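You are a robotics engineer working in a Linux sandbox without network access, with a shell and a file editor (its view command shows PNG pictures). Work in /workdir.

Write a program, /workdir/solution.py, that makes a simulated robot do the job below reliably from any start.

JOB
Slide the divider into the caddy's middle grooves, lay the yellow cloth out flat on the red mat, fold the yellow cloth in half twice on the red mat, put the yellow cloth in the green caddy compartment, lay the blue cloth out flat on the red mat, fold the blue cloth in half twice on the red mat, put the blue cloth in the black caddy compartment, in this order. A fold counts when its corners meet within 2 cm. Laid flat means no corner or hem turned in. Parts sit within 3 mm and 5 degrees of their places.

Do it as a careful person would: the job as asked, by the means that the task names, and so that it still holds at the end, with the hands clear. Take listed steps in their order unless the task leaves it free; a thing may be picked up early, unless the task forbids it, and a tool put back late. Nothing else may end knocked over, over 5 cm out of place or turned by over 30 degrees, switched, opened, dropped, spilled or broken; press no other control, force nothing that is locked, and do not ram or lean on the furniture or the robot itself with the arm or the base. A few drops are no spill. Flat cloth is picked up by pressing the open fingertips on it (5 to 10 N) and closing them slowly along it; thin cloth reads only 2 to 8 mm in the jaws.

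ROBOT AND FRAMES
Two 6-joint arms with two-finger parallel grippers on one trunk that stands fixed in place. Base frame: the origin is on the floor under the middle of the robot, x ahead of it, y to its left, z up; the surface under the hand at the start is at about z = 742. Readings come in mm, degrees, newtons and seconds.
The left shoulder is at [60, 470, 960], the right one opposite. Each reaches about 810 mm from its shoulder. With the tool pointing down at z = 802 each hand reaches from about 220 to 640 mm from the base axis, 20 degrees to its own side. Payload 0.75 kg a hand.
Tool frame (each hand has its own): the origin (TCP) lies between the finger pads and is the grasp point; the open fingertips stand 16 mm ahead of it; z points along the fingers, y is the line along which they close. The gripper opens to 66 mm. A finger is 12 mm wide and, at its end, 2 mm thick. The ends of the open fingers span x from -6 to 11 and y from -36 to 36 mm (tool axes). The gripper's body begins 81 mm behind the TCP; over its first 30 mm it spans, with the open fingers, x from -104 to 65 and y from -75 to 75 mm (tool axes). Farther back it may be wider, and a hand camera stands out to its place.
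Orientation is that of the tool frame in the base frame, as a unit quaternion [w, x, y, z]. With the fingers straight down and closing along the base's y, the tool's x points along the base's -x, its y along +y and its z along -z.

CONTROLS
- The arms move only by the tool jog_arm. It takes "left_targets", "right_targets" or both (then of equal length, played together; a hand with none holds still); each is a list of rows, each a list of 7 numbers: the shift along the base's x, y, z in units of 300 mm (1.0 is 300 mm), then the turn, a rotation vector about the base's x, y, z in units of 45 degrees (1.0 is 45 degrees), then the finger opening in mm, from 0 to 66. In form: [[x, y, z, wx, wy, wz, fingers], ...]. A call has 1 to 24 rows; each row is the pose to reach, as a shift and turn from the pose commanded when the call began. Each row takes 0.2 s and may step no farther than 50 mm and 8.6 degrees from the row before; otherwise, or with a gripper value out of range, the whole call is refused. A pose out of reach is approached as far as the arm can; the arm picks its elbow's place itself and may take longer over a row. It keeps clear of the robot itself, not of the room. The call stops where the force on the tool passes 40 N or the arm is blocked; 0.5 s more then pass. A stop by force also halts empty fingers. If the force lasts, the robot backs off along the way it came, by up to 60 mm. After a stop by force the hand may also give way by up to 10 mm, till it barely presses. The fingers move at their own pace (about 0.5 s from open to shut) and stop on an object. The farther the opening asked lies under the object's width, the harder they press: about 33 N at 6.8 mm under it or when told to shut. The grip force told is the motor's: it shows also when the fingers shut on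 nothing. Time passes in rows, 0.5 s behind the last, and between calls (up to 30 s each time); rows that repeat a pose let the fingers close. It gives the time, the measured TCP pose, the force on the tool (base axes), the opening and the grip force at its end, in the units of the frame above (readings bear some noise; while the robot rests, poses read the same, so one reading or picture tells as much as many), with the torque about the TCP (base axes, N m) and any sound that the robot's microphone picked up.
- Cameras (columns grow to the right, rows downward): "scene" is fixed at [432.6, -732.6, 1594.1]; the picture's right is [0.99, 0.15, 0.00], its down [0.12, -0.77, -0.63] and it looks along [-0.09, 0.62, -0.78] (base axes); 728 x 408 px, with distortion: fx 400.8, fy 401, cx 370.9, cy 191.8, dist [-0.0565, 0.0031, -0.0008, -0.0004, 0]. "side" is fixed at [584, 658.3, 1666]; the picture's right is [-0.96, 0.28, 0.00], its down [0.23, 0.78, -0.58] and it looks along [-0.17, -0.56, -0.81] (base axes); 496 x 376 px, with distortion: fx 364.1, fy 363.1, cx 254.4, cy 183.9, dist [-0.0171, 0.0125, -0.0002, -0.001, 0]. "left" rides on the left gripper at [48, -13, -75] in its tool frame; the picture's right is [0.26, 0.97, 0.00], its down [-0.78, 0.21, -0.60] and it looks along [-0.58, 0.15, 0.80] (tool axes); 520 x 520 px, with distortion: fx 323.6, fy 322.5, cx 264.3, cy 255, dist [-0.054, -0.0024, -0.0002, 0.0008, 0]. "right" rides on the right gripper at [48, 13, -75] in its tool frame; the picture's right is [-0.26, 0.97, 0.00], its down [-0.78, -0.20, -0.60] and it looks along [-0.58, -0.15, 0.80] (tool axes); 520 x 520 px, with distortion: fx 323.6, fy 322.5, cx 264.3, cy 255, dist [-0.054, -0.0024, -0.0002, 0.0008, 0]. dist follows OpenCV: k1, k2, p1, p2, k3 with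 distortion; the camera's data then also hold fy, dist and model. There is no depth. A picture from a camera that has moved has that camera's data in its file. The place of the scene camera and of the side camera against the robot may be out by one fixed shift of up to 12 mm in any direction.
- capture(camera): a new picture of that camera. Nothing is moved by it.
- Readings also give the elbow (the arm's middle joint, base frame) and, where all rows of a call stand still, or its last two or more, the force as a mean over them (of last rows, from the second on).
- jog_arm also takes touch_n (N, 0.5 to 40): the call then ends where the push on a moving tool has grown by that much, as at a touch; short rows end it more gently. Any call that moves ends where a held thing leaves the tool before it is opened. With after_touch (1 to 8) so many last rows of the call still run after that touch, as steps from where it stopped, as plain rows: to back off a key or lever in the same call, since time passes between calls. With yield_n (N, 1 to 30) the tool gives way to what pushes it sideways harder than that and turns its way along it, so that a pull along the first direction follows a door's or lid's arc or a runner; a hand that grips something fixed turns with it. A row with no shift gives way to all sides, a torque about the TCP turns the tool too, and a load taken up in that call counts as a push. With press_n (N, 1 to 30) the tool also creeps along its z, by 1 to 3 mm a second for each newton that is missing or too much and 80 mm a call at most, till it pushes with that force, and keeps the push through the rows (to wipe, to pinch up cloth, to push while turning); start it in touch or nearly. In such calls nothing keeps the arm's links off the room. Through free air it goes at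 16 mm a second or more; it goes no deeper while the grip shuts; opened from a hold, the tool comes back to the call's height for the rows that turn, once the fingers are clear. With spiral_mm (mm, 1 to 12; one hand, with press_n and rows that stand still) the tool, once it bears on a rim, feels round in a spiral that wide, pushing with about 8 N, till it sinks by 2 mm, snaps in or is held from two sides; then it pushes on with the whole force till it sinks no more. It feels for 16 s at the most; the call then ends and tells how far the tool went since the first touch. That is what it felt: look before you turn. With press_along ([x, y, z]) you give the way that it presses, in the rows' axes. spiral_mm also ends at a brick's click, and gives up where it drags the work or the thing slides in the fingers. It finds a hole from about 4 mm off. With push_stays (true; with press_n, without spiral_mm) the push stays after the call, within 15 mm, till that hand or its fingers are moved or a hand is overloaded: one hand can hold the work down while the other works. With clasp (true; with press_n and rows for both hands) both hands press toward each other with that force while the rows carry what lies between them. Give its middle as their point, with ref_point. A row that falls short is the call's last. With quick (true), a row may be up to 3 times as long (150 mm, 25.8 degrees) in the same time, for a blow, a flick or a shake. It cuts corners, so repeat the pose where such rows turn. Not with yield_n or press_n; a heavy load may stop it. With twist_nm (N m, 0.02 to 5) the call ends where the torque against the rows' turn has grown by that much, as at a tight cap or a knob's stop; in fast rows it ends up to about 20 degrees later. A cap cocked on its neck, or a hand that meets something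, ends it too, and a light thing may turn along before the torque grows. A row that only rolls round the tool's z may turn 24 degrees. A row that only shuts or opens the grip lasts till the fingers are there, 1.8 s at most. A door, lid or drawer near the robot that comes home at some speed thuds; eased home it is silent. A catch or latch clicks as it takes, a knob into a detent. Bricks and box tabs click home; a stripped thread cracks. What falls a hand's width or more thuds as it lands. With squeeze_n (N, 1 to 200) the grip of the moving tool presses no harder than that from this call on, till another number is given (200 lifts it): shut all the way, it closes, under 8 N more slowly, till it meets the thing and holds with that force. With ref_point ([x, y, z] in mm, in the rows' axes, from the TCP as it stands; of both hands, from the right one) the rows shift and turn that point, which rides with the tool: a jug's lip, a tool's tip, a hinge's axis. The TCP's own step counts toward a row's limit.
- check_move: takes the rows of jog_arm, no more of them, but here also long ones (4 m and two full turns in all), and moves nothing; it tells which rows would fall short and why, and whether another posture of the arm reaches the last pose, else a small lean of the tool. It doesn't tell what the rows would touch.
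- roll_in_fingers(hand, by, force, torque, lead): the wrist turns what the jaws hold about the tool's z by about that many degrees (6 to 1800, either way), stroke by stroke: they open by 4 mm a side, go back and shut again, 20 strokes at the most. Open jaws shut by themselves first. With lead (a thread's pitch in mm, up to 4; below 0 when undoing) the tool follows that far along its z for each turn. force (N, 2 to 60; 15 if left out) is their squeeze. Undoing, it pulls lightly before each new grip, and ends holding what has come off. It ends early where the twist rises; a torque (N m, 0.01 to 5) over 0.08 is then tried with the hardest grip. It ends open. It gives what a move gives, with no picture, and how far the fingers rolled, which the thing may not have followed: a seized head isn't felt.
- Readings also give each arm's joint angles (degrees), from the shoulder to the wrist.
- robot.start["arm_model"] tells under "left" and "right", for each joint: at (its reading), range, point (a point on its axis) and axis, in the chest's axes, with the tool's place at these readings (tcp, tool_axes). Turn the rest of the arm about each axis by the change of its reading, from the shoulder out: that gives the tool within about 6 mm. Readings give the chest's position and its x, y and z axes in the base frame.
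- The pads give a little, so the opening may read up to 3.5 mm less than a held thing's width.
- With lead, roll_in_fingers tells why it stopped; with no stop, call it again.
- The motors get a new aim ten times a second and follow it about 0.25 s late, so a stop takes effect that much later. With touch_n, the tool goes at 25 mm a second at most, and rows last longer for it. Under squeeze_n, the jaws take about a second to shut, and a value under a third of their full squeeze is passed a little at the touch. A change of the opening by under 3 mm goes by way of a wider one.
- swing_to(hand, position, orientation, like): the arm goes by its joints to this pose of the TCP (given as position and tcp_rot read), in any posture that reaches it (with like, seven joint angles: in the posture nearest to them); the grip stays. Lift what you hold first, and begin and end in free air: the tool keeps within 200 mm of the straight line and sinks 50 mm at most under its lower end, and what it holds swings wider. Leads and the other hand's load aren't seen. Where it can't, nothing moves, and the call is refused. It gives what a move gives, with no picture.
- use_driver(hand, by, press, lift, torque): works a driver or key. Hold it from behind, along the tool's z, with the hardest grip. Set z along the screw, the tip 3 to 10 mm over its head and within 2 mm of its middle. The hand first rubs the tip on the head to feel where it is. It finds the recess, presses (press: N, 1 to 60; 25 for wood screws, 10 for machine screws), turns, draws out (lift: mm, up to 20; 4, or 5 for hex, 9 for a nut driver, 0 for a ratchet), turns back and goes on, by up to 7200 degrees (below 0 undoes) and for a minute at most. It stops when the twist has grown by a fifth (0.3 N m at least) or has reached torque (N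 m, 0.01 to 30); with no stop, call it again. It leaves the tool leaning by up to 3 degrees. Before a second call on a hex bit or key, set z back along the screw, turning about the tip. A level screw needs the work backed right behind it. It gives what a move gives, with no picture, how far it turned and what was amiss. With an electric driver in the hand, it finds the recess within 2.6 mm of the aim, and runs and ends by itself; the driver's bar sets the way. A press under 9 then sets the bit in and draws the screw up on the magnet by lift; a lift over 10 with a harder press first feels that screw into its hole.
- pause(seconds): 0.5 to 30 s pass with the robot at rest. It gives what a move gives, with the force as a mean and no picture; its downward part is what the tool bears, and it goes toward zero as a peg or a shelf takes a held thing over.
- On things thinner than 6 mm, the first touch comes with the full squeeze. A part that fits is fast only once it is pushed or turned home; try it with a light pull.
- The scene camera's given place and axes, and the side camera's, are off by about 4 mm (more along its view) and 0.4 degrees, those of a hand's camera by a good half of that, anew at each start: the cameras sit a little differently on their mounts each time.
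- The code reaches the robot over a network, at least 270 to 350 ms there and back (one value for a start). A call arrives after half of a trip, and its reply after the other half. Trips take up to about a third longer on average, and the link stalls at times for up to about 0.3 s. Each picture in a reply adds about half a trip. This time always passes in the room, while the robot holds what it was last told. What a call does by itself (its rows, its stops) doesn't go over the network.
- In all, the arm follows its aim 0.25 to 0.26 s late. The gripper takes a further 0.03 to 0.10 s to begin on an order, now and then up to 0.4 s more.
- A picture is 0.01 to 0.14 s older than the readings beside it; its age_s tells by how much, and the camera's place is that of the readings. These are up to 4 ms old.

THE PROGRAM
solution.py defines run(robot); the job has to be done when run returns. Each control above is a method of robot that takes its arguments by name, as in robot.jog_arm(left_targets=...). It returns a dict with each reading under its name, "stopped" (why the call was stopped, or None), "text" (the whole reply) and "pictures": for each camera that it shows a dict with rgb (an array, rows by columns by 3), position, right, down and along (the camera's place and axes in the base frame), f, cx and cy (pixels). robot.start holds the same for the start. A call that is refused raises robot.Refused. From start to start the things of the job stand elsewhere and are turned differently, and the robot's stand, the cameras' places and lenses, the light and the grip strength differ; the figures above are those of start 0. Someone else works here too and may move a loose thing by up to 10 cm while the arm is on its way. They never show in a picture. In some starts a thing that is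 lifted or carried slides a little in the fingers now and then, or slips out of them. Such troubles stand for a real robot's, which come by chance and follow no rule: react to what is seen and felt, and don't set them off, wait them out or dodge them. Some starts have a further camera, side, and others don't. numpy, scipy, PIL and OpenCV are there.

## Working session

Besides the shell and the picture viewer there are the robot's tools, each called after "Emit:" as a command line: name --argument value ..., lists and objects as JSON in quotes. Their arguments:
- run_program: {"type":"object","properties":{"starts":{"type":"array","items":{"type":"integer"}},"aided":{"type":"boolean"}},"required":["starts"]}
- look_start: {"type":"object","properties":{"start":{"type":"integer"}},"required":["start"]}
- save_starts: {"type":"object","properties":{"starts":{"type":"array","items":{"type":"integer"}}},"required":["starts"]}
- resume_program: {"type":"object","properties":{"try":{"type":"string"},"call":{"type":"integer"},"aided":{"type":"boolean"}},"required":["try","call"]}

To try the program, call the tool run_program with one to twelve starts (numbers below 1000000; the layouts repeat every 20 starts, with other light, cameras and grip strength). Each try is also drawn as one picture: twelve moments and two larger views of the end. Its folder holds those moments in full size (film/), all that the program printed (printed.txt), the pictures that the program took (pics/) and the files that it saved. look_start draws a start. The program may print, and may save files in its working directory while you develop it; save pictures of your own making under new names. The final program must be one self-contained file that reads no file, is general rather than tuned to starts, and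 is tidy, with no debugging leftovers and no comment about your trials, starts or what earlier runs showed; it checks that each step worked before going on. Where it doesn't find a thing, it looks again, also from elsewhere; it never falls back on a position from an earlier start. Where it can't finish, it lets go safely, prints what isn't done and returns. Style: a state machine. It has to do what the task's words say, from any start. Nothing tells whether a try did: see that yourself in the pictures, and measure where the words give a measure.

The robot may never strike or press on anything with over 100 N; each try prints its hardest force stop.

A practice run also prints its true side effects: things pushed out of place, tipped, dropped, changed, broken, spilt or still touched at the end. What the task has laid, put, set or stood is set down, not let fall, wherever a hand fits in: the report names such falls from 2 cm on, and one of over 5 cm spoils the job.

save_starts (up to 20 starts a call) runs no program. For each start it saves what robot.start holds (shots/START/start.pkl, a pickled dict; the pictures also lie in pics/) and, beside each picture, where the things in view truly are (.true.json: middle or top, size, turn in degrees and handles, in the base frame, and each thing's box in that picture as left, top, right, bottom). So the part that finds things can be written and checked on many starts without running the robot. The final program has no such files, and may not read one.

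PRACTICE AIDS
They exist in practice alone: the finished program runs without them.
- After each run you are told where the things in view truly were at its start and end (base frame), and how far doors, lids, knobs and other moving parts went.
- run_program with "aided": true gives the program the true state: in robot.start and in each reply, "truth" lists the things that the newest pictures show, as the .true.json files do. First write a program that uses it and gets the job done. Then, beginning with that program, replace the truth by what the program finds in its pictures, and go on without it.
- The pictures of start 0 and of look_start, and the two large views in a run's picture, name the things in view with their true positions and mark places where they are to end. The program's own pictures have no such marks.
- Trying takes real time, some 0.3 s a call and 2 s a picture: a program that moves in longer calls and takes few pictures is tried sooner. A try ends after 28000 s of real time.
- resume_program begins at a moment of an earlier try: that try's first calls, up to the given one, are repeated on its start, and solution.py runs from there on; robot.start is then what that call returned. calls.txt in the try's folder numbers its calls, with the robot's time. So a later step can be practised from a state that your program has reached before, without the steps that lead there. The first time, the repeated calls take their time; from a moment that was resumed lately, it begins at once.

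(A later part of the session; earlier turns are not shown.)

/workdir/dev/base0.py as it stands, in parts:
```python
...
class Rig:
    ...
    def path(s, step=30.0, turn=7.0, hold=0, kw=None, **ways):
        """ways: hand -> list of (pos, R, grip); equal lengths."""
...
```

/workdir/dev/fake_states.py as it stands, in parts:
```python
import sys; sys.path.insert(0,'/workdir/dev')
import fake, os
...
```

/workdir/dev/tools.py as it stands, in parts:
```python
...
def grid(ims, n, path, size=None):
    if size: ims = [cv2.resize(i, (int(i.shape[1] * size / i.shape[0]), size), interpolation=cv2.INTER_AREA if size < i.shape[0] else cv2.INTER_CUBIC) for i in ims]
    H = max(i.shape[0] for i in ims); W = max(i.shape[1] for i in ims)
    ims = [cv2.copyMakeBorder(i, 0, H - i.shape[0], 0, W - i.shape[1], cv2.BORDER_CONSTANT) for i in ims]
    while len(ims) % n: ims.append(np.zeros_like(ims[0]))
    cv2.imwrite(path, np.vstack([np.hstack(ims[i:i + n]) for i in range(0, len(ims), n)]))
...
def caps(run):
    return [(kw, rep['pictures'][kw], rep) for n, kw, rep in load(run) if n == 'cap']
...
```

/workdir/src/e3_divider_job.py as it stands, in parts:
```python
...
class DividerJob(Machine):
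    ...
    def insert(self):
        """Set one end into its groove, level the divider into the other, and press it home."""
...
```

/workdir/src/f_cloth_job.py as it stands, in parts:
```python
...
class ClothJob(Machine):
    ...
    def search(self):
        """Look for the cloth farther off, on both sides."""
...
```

View /workdir/pics/o1.png

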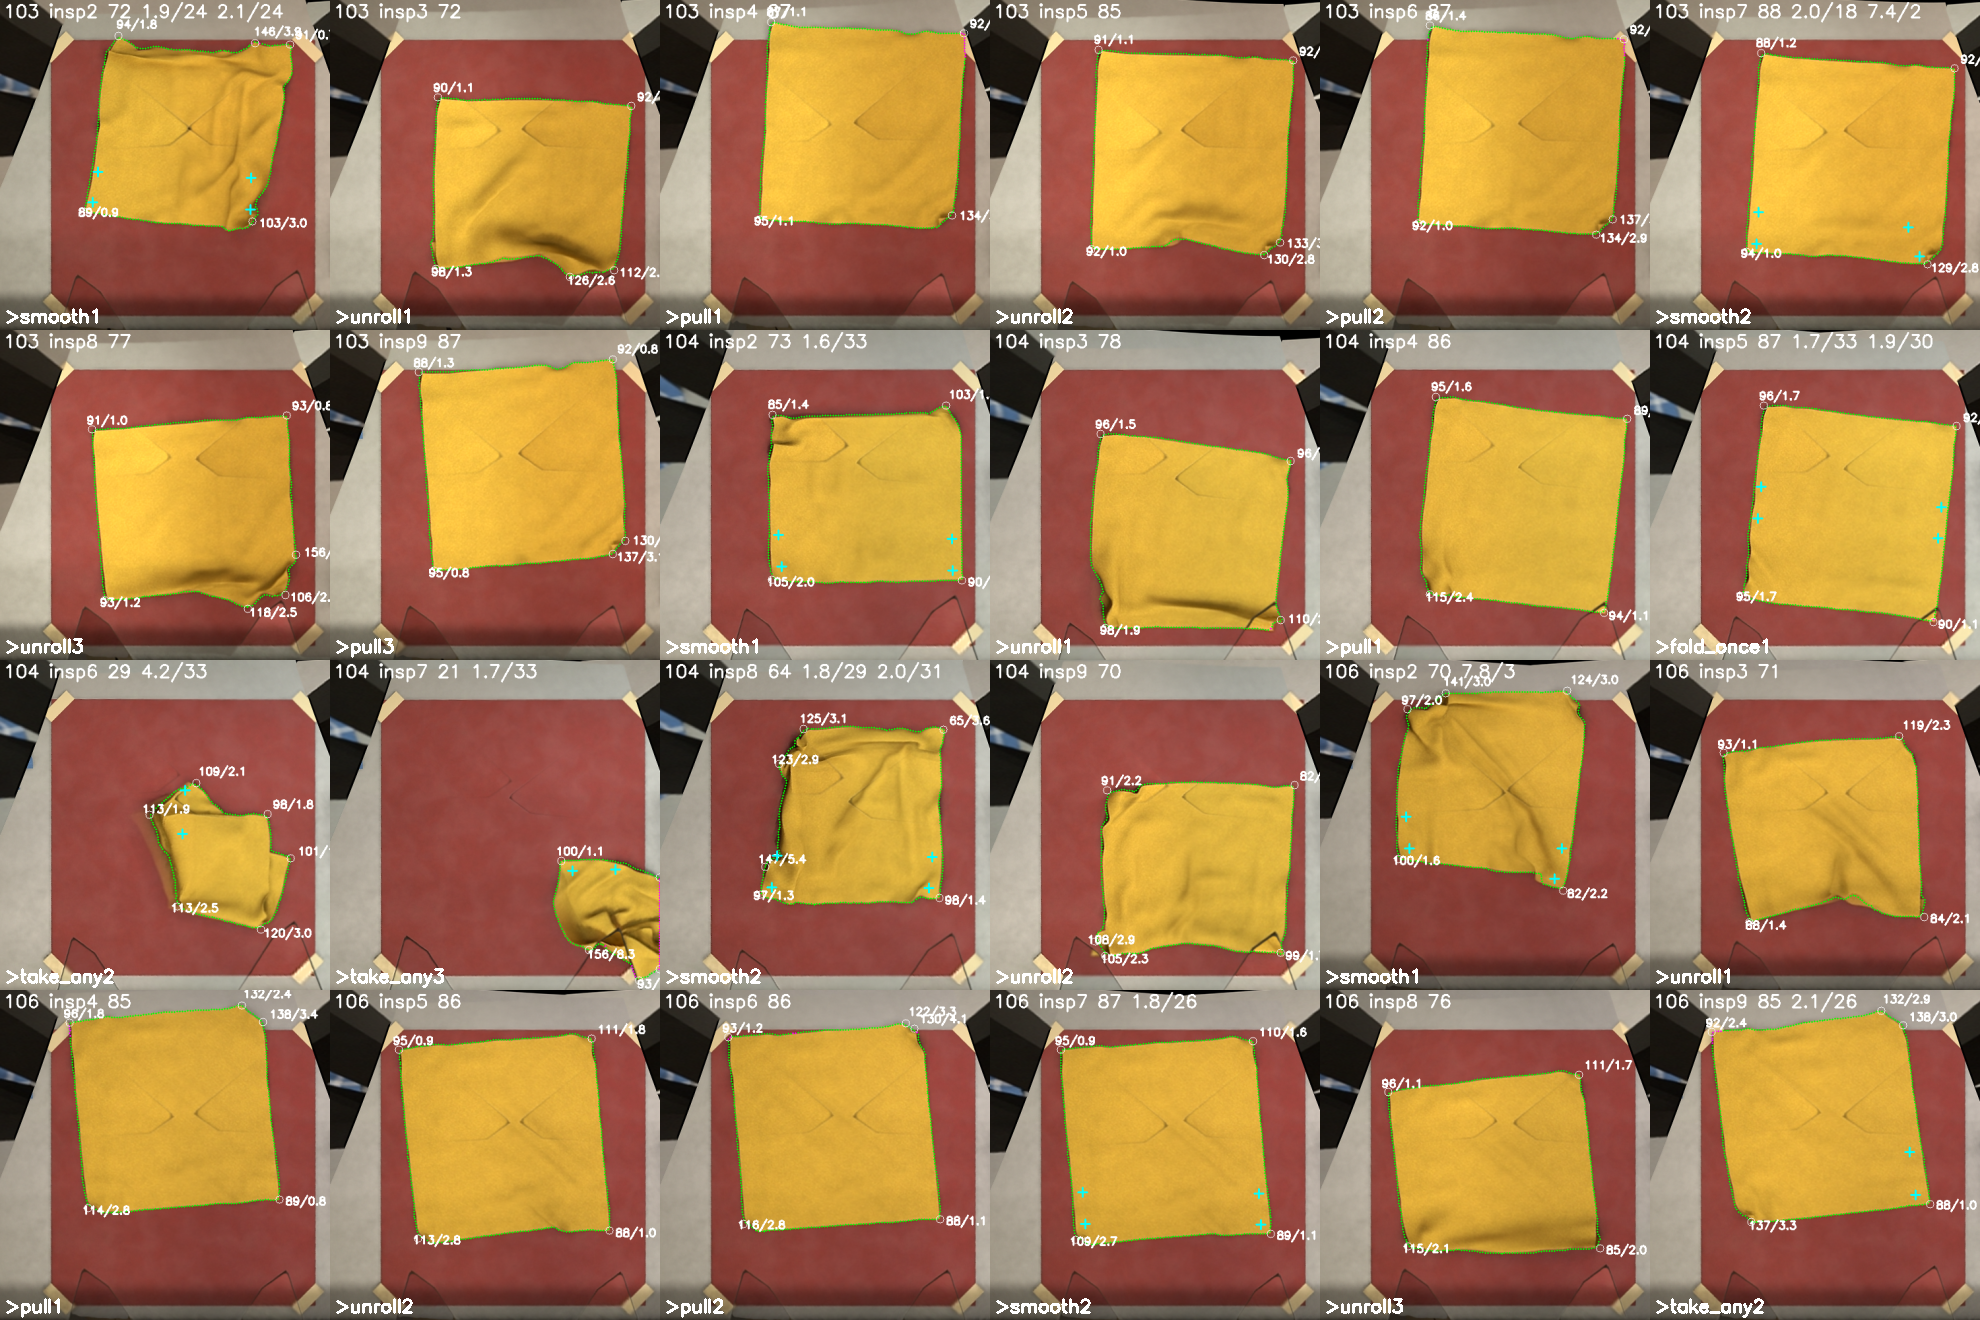

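View /workdir/pics/o.png

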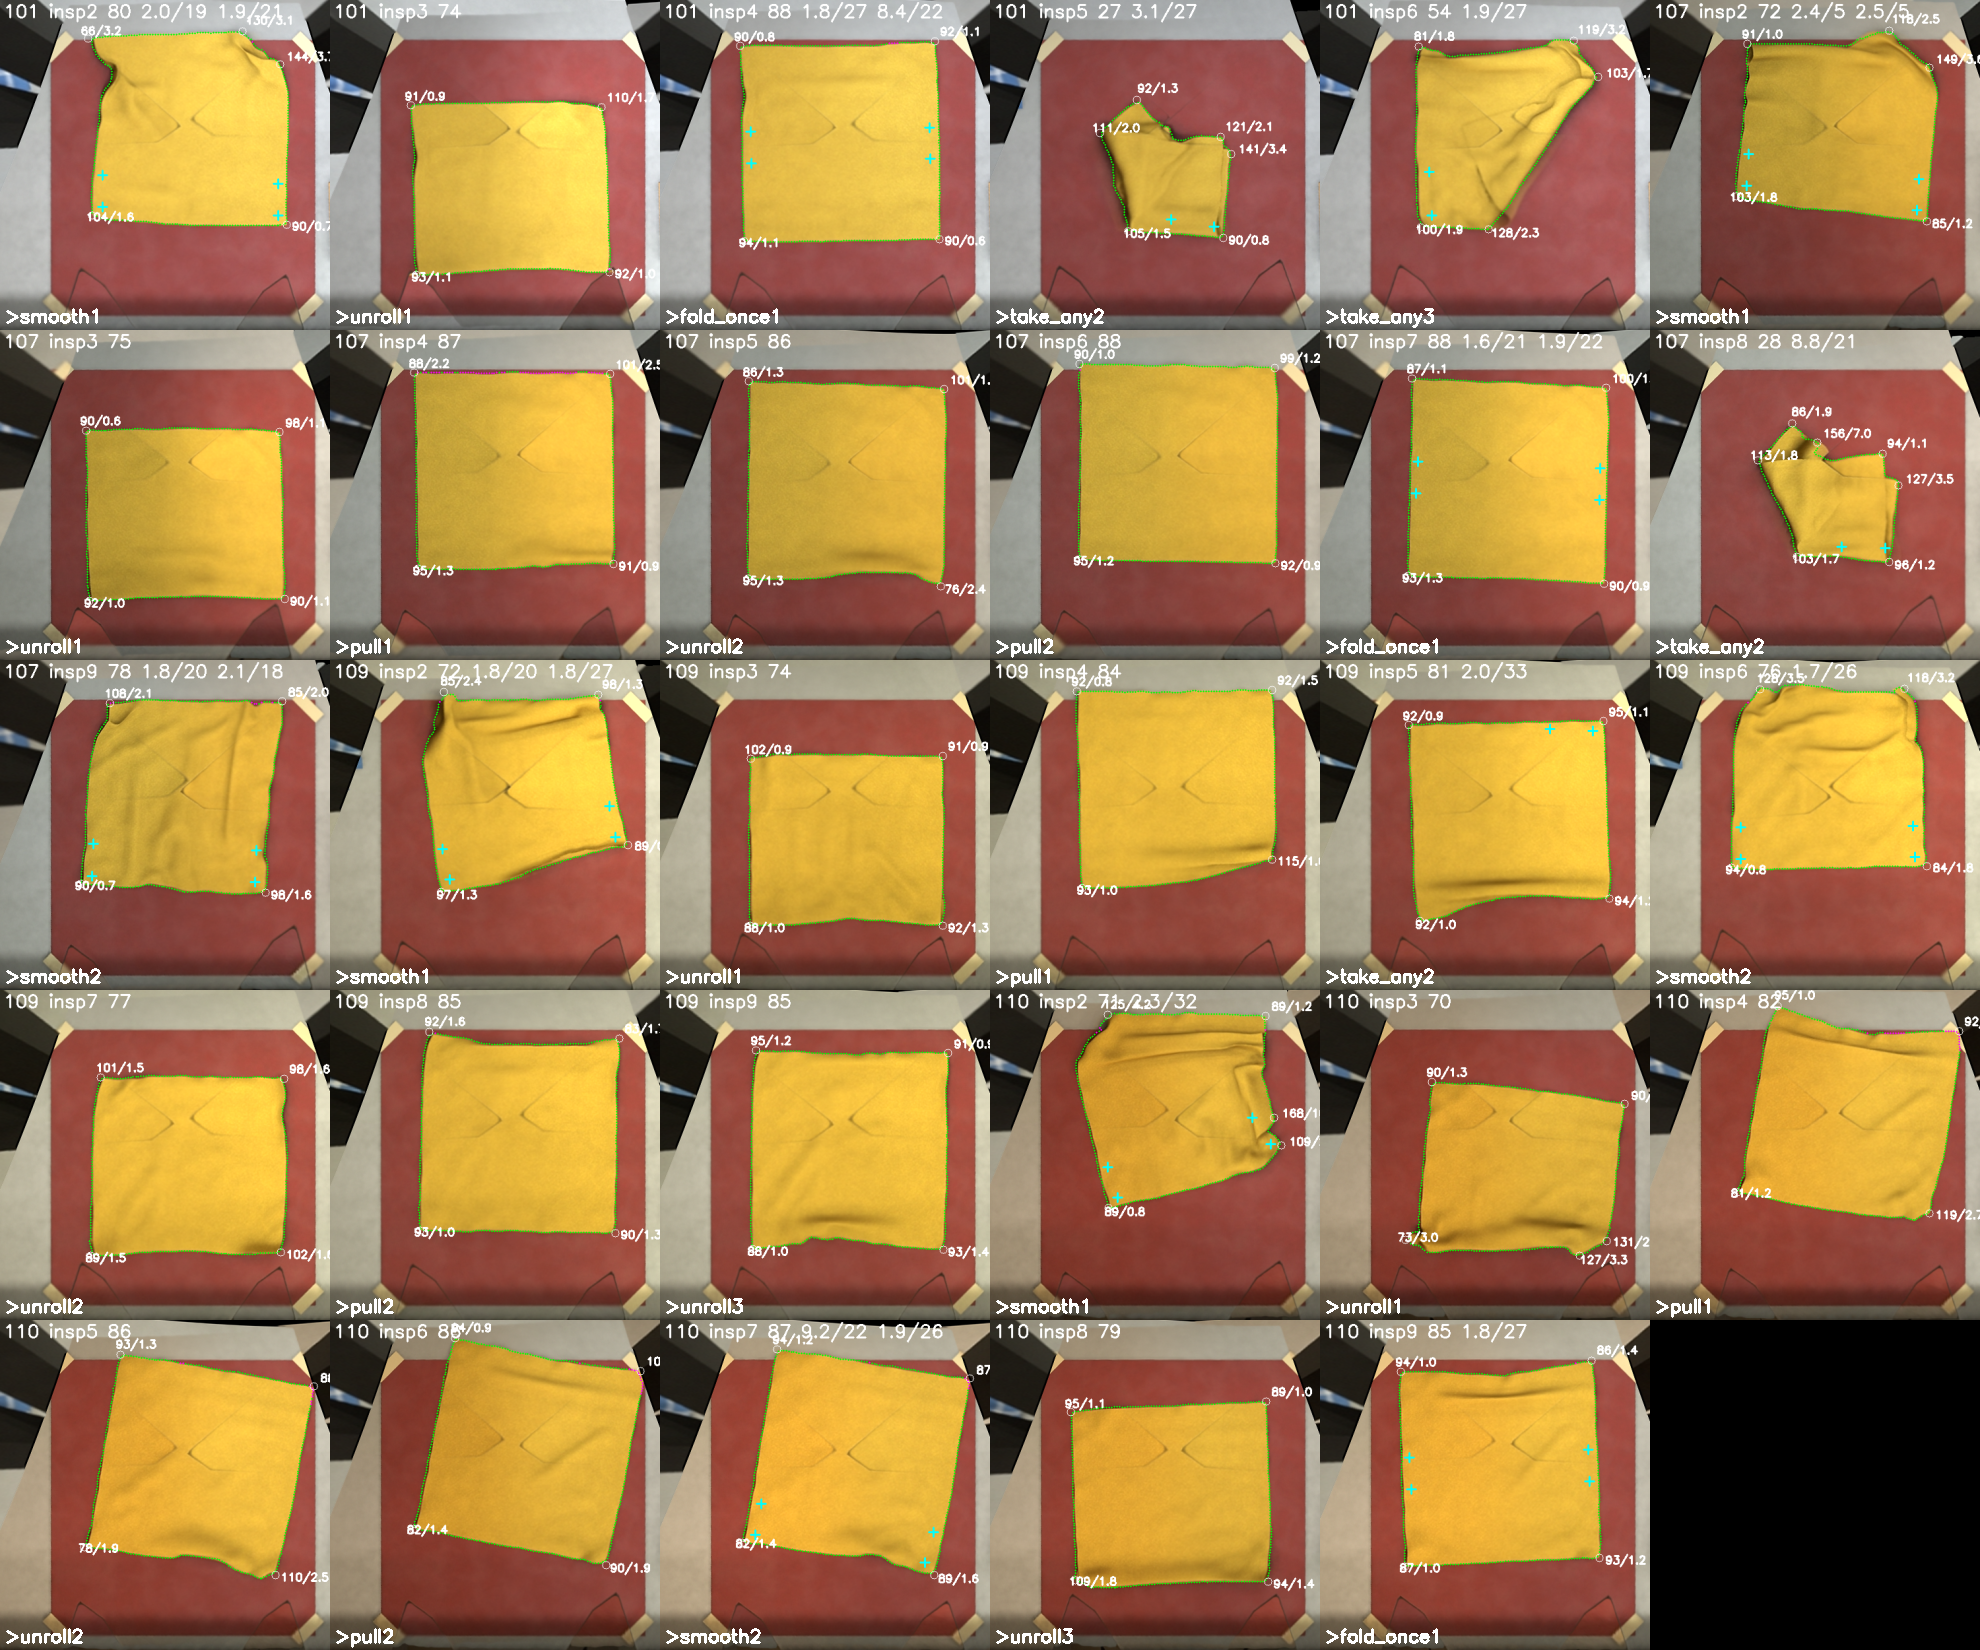

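```bash
cd /workdir/dev; cat > zoom.py <<'E'
import sys; sys.path.insert(0,'/workdir/dev')
from lib import *
import re
# zoom.py RUN start:tagRegex:cam ... -> crops round the middle of the picture
ims=[]
for spec in sys.argv[2:]:
    k,t,cam=spec.split(':',2)[0],spec.split(':')[1],spec.split(':')[2]
    for c,p,r in caps('/workdir/runs/%s_start%s'%(sys.argv[1],k)):
        if c==cam and re.search(t,r['tag']):
            im=p['rgb'][:,:,::-1].copy(); im=cv2.resize(im[110:370,130:390],(650,650),interpolation=cv2.INTER_CUBIC)
            cv2.putText(im,k+' '+r['tag'][:30],(5,25),0,0.8,(0,255,0),2); ims.append(im)
grid(ims,3,'/workdir/pics/o.png')
E
rm -f ../pics/o.png; python3 zoom.py 017 103:smooth2.*take:right 103:smooth3.*take:right 106:smooth2.*take:left 106:take_any2:left 106:take_any2:right 104:smooth2.*take:left
```

```text
(no output)
```

View /workdir/pics/o.png

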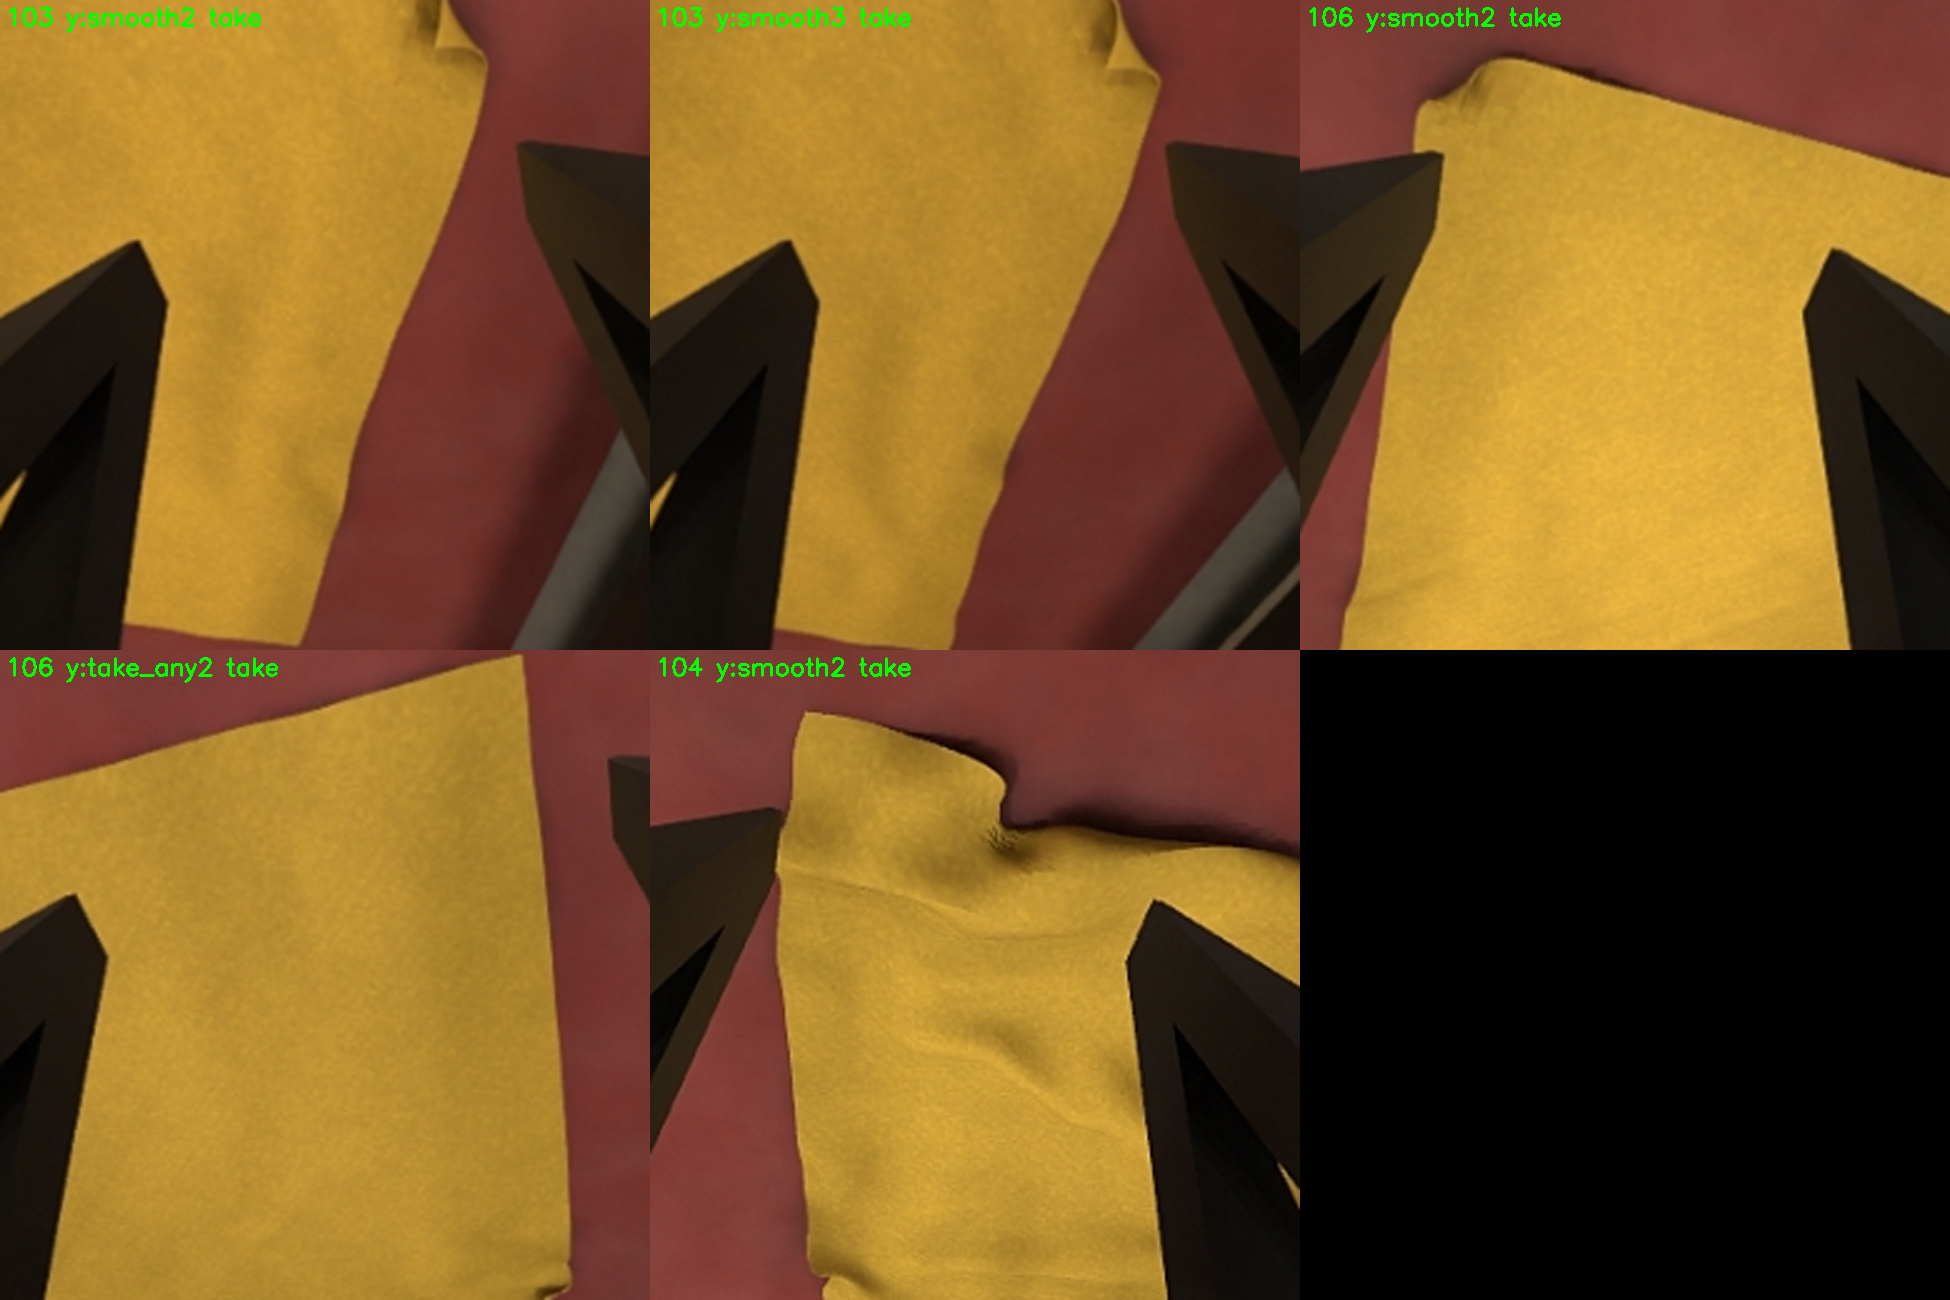

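```bash
cd /workdir
cat src/a_geometry.py src/c_arm.py
```

```text
import math
import re

import cv2
import numpy as np
from scipy import ndimage, optimize
from scipy.spatial.transform import Rotation

HANDS = ("left", "right")
SIDE = {"left": 1.0, "right": -1.0}
OTHER = {"left": "right", "right": "left"}
UP = np.array([0.0, 0.0, 1.0])

TABLE_Z = 740.0
MAT_Z = 742.0
MAT_HALF = np.array([210.0, 200.0])
FINGERTIP = np.array([2.0, 0.0, 16.0])
OPEN = 66.0


# ---------------------------------------------------------------- geometry

def unit(v):
    v = np.asarray(v, float)
    return v / (np.linalg.norm(v) + 1e-12)


def length(v):
    return float(np.linalg.norm(v))


def wrap(degrees, period=360.0):
    return (degrees + period / 2) % period - period / 2


def heading(v):
    return math.degrees(math.atan2(v[1], v[0]))


def toward(degrees):
    return np.array([math.cos(math.radians(degrees)), math.sin(math.radians(degrees))])


def left_of(v):
    return np.array([-v[1], v[0]])


def at(xy, z):
    return np.array([xy[0], xy[1], z], float)


def turn(vector):
    """Rotation matrix of a rotation vector in degrees."""
    return cv2.Rodrigues(np.radians(np.asarray(vector, float)))[0]


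def turn_vector(matrix):
    return np.degrees(cv2.Rodrigues(np.ascontiguousarray(matrix))[0].ravel())


def tool(yaw=0.0, lean=0.0, lean_to=None):
    """Fingers down, the camera looking toward yaw, the fingertips leaning toward lean_to."""
    way = toward(yaw if lean_to is None else lean_to)
    return turn([lean * way[1], -lean * way[0], 0]) @ turn([0, 0, yaw]) @ np.diag([-1.0, 1.0, -1.0])


class Frame:
    """A place and a heading on the table."""

    def __init__(self, origin, yaw):
        self.origin = np.array(origin[:2], float)
        self.yaw = float(yaw)
        self.axes = np.array([toward(yaw), toward(yaw + 90)])

    def world(self, local):
        return self.origin + np.asarray(local, float) @ self.axes

    def local(self, world):
        return (np.asarray(world, float)[..., :2] - self.origin) @ self.axes.T

    def points(self, local):
        local = np.atleast_2d(np.asarray(local, float))
        return np.c_[self.world(local[:, :2]), local[:, 2]]


# ---------------------------------------------------------------- arms

FINGER_PARTS = np.array([[(x, y, z) for z, xs, ys in part for x in xs for y in ys] for part in (
    ((17, (-8, 9), (-1.5, 4)), (-50, (-18, 24), (-1, 30))), ((-32, (-15, 21), (8, 60)), (-62, (-20, 26), (0, 60))))])


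class Pose:
    """A hand's place, its heading about the vertical, the lean of its fingers and their opening."""

    def __init__(self, position, yaw, lean=(0.0, 0.0), grip=None):
        self.position = np.array(position, float)
        self.yaw = float(yaw)
        self.lean = np.array(lean, float)
        self.grip = grip

    @classmethod
    def of(cls, position, matrix, near_yaw):
        fingers = matrix[:, 2]
        lean = unit(fingers[:2]) * math.degrees(math.acos(np.clip(-fingers[2], -1, 1)))
        upright = turn([-lean[1], lean[0], 0]) @ matrix
        return cls(position, near_yaw + wrap(heading(-upright[:2, 0]) - near_yaw), lean)

    @property
    def matrix(self):
        return tool(self.yaw, length(self.lean), heading(self.lean))

    @property
    def tip(self):
        return self.position + self.matrix @ FINGERTIP

    def but(self, position=None, yaw=None, lean=None, grip=None, by=(0, 0, 0)):
        return Pose((self.position if position is None else position) + np.asarray(by, float),
                    self.yaw if yaw is None else yaw, self.lean if lean is None else lean,
                    self.grip if grip is None else grip)

    def with_tip_at(self, tip):
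        return self.but(by=np.asarray(tip, float) - self.tip)

    def blend(self, other, share):
        return Pose(self.position + share * (other.position - self.position),
                    self.yaw + share * (other.yaw - self.yaw), self.lean + share * (other.lean - self.lean),
                    self.grip + share * (other.grip - self.grip))


class Arm:
    """One arm's geometry, and a model of how far its readings lie from the truth.

    The model holds six joint offsets, a shift of the base and the hand camera's seat. It is learnt
    from the edges of the mat in the hand camera's pictures.
    """

    SPAN = 588.0
    PRIOR = np.r_[1.0, 0.5, 0.6, 2.5, 1.6, 2.2, 10.0, 10.0, 2.0, 2.6, 1.5, 2.6, 0.2, 0.2, 0.1]
    BALLS = np.array([[0, 50, -98, 33], [0, -50, -98, 33], [-80, 0, -85, 33], [-40, 0, -110, 25], [45, 0, -88, 27],
                      [0, 0, -105, 40], [0, 0, -150, 42], [0, 25, -50, 25], [0, -25, -50, 25], [0, 0, -5, 30]])
    SLACK = np.diag([0.4, 0.4, 0.4, 0.05, 0.05, 0.05]) ** 2

    def __init__(self, hand, start):
        model = start["arm_model"][hand]
        points = np.array(model["point"], float)
        self.hand = hand
        self.shoulder = points[1] + start["chest position"]
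        self.upper = length(points[3] - points[1])
        self.fore = length(points[5] - points[3])
        self.wrist_to_tcp = length(np.array(model["tcp"]) - points[5])
        self.grip = OPEN
        self.information = np.diag(self.PRIOR ** -2.0)
        self.evidence = np.zeros(len(self.PRIOR))
        self.errors = np.zeros(len(self.PRIOR))

    def radial(self, position):
        return heading(np.asarray(position)[:2] - self.shoulder[:2])

    def within_turn(self, position, yaw):
        """The heading nearest to this one that the wrist reaches there without going round."""
        radial = self.radial(position)
        return float(np.clip(yaw, radial - 165, radial + 165))

    def elbow_for(self, wrists):
        """Where the elbow stands, upward, for wrists at these places."""
        way = wrists - self.shoulder
        flat = np.linalg.norm(way[..., :2], axis=-1, keepdims=True)
        span = np.clip(np.linalg.norm(way, axis=-1, keepdims=True), 50, self.upper + self.fore - 1)
        rise = (np.arctan2(way[..., 2:], flat)
                + np.arccos((self.upper ** 2 + span ** 2 - self.fore ** 2) / (2 * self.upper * span)))
        return self.shoulder + self.upper * (np.cos(rise) * way * [1, 1, 0] / flat + np.sin(rise) * UP)

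    def bulk(self, pose):
        """Middles and radii of balls that fill the gripper and the forearm."""
        matrix = pose.matrix
        wrist = pose.position - self.wrist_to_tcp * matrix[:, 2]
        forearm = np.linspace(wrist, self.elbow_for(wrist), 7)
        return np.vstack([pose.position + self.BALLS[:, :3] @ matrix.T, forearm]), np.r_[self.BALLS[:, 3], [48] * 7]

    def joint_axes(self, pose):
        fingers = pose.matrix[:, 2]
        wrist = pose.position - self.wrist_to_tcp * fingers
        elbow = self.elbow_for(wrist)
        across = unit(np.cross(UP, wrist - self.shoulder))
        forearm = unit(wrist - elbow)
        return [(UP, self.shoulder), (across, self.shoulder), (across, elbow),
                (forearm, wrist), (unit(np.cross(forearm, fingers)), wrist), (fingers, wrist)]

    def least_lean(self, read, way, most):
        """How much farther a pose has to lean that way for the arm to reach it, or None."""
        extra = np.arange(0, most, 1.0)
        leans = np.radians(read.lean + extra[:, None] * way)
        sizes = np.linalg.norm(leans, axis=1, keepdims=True) + 1e-9
        fingers = np.c_[leans / sizes * np.sin(sizes), -np.cos(sizes)]
        wrists = read.tip - (self.wrist_to_tcp + FINGERTIP[2]) * fingers
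        elbows = self.elbow_for(wrists)
        forearms = (wrists - elbows) / self.fore
        across = np.cross(UP, unit(read.tip - self.shoulder))
        fits = ((np.linalg.norm(wrists - self.shoulder, axis=1) < self.SPAN)
                & (elbows[:, 2] > self.shoulder[2] + 0.22 * self.upper)
                & (np.cross(forearms, fingers) @ across > 0.17) & ((forearms * fingers).sum(axis=1) > -0.5))
        return float(extra[fits.argmax()]) if fits.any() else None

    def within_reach(self, read):
        out = toward(self.radial(read.tip))
        extra = self.least_lean(read, out, 95)
        return read.but(lean=read.lean + extra * out).with_tip_at(read.tip) if extra else read

    def leaning(self, tip, yaw, level=False, least=0.0, grip=None):
        """The most upright pose with the fingertips there, or None; if level, both are at one height."""
        out = toward(self.radial(tip))
        way = toward(yaw) * np.sign(toward(yaw) @ out + 1e-9) if level else out
        pose = Pose(tip, yaw, least * way, grip).with_tip_at(tip)
        extra = self.least_lean(self.read_of(pose), way, 38 - least if level else 95)
        return None if extra is None else pose.but(lean=(least + extra + min(extra, 2)) * way).with_tip_at(tip)

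    def aiming(self, target, yaw, tilt, distance):
        """A pose whose camera has a point clear of the fingers, on a line of sight so far off the vertical."""
        pose = Pose(target, yaw, (tilt - 13) * toward(yaw), OPEN)
        sight = at(math.sin(math.radians(tilt)) * toward(yaw), -math.cos(math.radians(tilt)))
        return pose.but(by=-distance * sight - pose.matrix @ [48, 0, -75])

    def error_terms(self, pose, camera=None):
        """How each of the model's numbers shifts and turns the tool, or else its camera, about the TCP."""
        terms = np.zeros((6, len(self.PRIOR)))
        for k, (axis, point) in enumerate(self.joint_axes(pose)):
            terms[:, k] = np.r_[np.radians(np.cross(axis, pose.position - point)), axis]
        terms[:3, 6:9] = np.eye(3)
        if camera is not None:
            terms[:3, 9:12] = pose.matrix
            for k, axis in enumerate(pose.matrix.T):
                terms[:, 12 + k] = np.r_[np.radians(np.cross(axis, pose.position - camera)), axis]
        return terms

    def _moved(self, pose, sign):
        error = sign * self.error_terms(pose) @ self.errors
        return Pose.of(pose.position + error[:3], turn(error[3:]) @ pose.matrix, pose.yaw).but(grip=pose.grip)

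    def true_of(self, read):
        return self._moved(read, 1)

    def read_of(self, true):
        return self._moved(true, -1)

    def learn(self, view, read, mat):
        fit = fit_to_mat(view, mat, read.position, 20.0, 6.0)
        if fit is None:
            return False
        terms = self.error_terms(read, view.position)
        noise = 0.2 * fit[1] + self.SLACK
        surprise = fit[0] - terms @ self.errors
        spread = noise + terms @ np.linalg.solve(self.information, terms.T)
        if surprise @ np.linalg.solve(spread, surprise) > 60:
            return False
        self.information += terms.T @ np.linalg.solve(noise, terms)
        self.evidence += terms.T @ np.linalg.solve(noise, fit[0])
        self.errors = np.linalg.solve(self.information, self.evidence)
        return True

    def place_camera(self, view, read):
        error = self.error_terms(read, view.position) @ self.errors
        view.correct(error[:3], turn(error[3:]), read.position)


class Rig:
    """The robot: moves given as true poses, and pictures with true camera poses."""

    def __init__(self, robot):
        self.robot = robot
        self.reading = robot.start
        self.arms = {hand: Arm(hand, robot.start) for hand in HANDS}
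        self.fixed = {name: None for name in ("scene", "side") if name in robot.start["pictures"]}
        self.casts = {}

    def read(self, hand):
        w, x, y, z = self.reading[hand + "_tcp_rot"]
        position = np.array(self.reading[hand + "_position"], float)
        pose = Pose.of(position, Rotation.from_quat([x, y, z, w]).as_matrix(), self.arms[hand].radial(position))
        return pose.but(grip=self.arms[hand].grip)

    def pose(self, hand):
        return self.arms[hand].true_of(self.read(hand))

    def opening(self, hand):
        return float(self.reading[hand + "_opening"])

    def clearance(self, poses):
        """The gap between the two grippers and forearms; a hand with no pose given stays as it is."""
        (left, left_radii), (right, right_radii) = (self.arms[hand].bulk(poses.get(hand) or self.pose(hand))
                                                    for hand in HANDS)
        return float((np.linalg.norm(left[:, None] - right, axis=2) - left_radii[:, None] - right_radii).min())

    def park(self, hand):
        """Take a hand up and out to its own side."""
        now = self.pose(hand)
        parked = Pose([350, SIDE[hand] * 400, 1050], -SIDE[hand] * 45)
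        return self.move({hand: [now.but(by=UP * max(0, 900 - now.position[2])), parked]})

    def untangle(self, hand):
        """Swing an arm whose wrist has flipped over back to its usual posture."""
        joints = self.reading[hand + "_joint angles"]
        if abs(joints[4]) < 100 and joints[5] > -5:
            return
        self.move({hand: self.pose(hand).but(by=80 * UP)})
        x, y, z, w = Rotation.from_matrix(tool(-SIDE[hand] * 45)).as_quat()
        self.reading = self.robot.swing_to(hand=hand, position=[380.0, SIDE[hand] * 300, 1020.0],
                                           orientation=[w, x, y, z], like=[28, 0, 0, 100, 0, 80, -17])

    def picture(self, camera):
        view = View(self.robot.capture(camera=camera)["pictures"][camera], self.casts.get(camera))
        self.casts[camera] = view.cast
        return view

    def look(self, camera, learn_from=None):
        view = self.picture(camera)
        if camera in HANDS:
            if learn_from is not None:
                self.arms[camera].learn(view, self.read(camera), learn_from)
            self.arms[camera].place_camera(view, self.read(camera))
            pose = self.pose(camera)
            for part in FINGER_PARTS + [0, self.opening(camera) / 2, 0]:
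                for side in (1, -1):
                    view.blank_out(pose.position + part * [1, side, 1] @ pose.matrix.T)
        elif self.fixed[camera] is not None:
            view.correct(self.fixed[camera][:3], turn(self.fixed[camera][3:]), view.position)
        return view

    def calibrate(self, mat):
        """Learn from the mat's edges where the hands and all the cameras truly are."""
        for x, y, z, yaw, lean in ((-150, 170, 900, -35, 0), (-40, 200, 880, -70, 24), (170, 210, 900, -135, 0),
                                   (50, 220, 960, -105, 0), (-110, 200, 1064, -62, 0)):
            self.move({hand: self.arms[hand].leaning(at(mat.world([x, y * side]), z), yaw * side, least=lean, grip=OPEN)
                       for hand, side in SIDE.items()})
            for hand in HANDS:
                self.look(hand, mat)
        for camera in self.fixed:
            view = self.picture(camera)
            fit = fit_to_mat(view, mat, view.position, 12.0, 0.5)
            self.fixed[camera] = fit and fit[0]

    def jog(self, rows, **options):
        """Play rows of poses as they are to be read, as shifts from the present readings."""
        targets = {}
        for hand, poses in rows.items():
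            now = self.read(hand)
            targets[hand + "_targets"] = [
                [*map(float, (pose.position - now.position) / 300),
                 *map(float, turn_vector(pose.matrix @ now.matrix.T) / 45), float(np.clip(pose.grip, 0, OPEN))]
                for pose in poses]
            self.arms[hand].grip = poses[-1].grip
        self.reading = self.robot.jog_arm(**targets, **options)
        return self.reading["stopped"]

    def rows_along(self, ways, step):
        """Rows that take the hands together through their true poses, leaning where the reach asks for it."""
        rows = [{hand: self.read(hand) for hand in ways}]
        for k in range(max(map(len, ways.values()))):
            goals = {}
            for hand, way in ways.items():
                goal = self.arms[hand].read_of(way[min(k, len(way) - 1)])
                radial = self.arms[hand].radial(goal.position)
                goals[hand] = goal.but(yaw=radial + wrap(goal.yaw - radial),
                                       grip=rows[-1][hand].grip if goal.grip is None else goal.grip)
            for row in steps_between(rows[-1], goals, step, 7.0):
                row = {hand: self.arms[hand].within_reach(pose) for hand, pose in row.items()}
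                rows += steps_between(rows[-1], row, 48.0, 8.0)
        return rows[1:]

    def move(self, ways, step=44.0, rest=0, **options):
        """Take the hands through their true poses. Gives why they stopped short, or None."""
        rows = self.rows_along({hand: way if isinstance(way, list) else [way] for hand, way in ways.items()}, step)
        gap = min(self.clearance({hand: self.arms[hand].true_of(pose) for hand, pose in row.items()}) for row in rows)
        idle = [hand for hand in HANDS if hand not in ways and self.arms[hand].grip > 0]
        if idle and gap < min(40, self.clearance({}) - 3):
            self.park(idle[0])
        elif gap < min(-12, self.clearance({}) - 3):
            return "the other arm is in the way"
        rows += rows[-1:] * rest
        for _ in range(len(rows) // 20 + 4):
            now = {hand: self.read(hand) for hand in ways}
            now = {hand: pose.but(yaw=rows[0][hand].yaw + wrap(pose.yaw - rows[0][hand].yaw))
                   for hand, pose in now.items()}
            rows = steps_between(now, rows[0], 49.0, 8.2) + rows[1:]
            stopped = self.jog({hand: [row[hand] for row in rows[:24]] for hand in ways}, **options)
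            cut = re.search(r"in row (\d+).*left the tool|out of reach.*?row (\d+)", self.reading["text"])
            if stopped and "left the tool" not in stopped:
                return stopped
            if cut and stopped and any(rows[0][hand].grip == rows[-1][hand].grip == 0 and not self.holds(hand)
                                       for hand in ways):
                return stopped
            rows = rows[int(cut.group(1) or cut.group(2)) if cut else 24:]
            if not rows:
                return None
        return "out of reach"

    def holds(self, hand):
        return self.arms[hand].grip == 0 and self.opening(hand) > 0.6 and self.squeeze(hand) > 1.0

    def squeeze(self, hand):
        return float(self.reading[hand + "_gripper_force"])


def steps_between(starts, goals, step, twist):
    """Even steps of the hands from one set of poses to another."""
    count = max(1, *(math.ceil(max(length(goals[hand].position - start.position) / step,
                                   math.hypot(goals[hand].yaw - start.yaw, length(goals[hand].lean - start.lean)) / twist))
                     for hand, start in starts.items()))
    return [{hand: start.blend(goals[hand], k / count) for hand, start in starts.items()} for k in range(1, count + 1)]
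```

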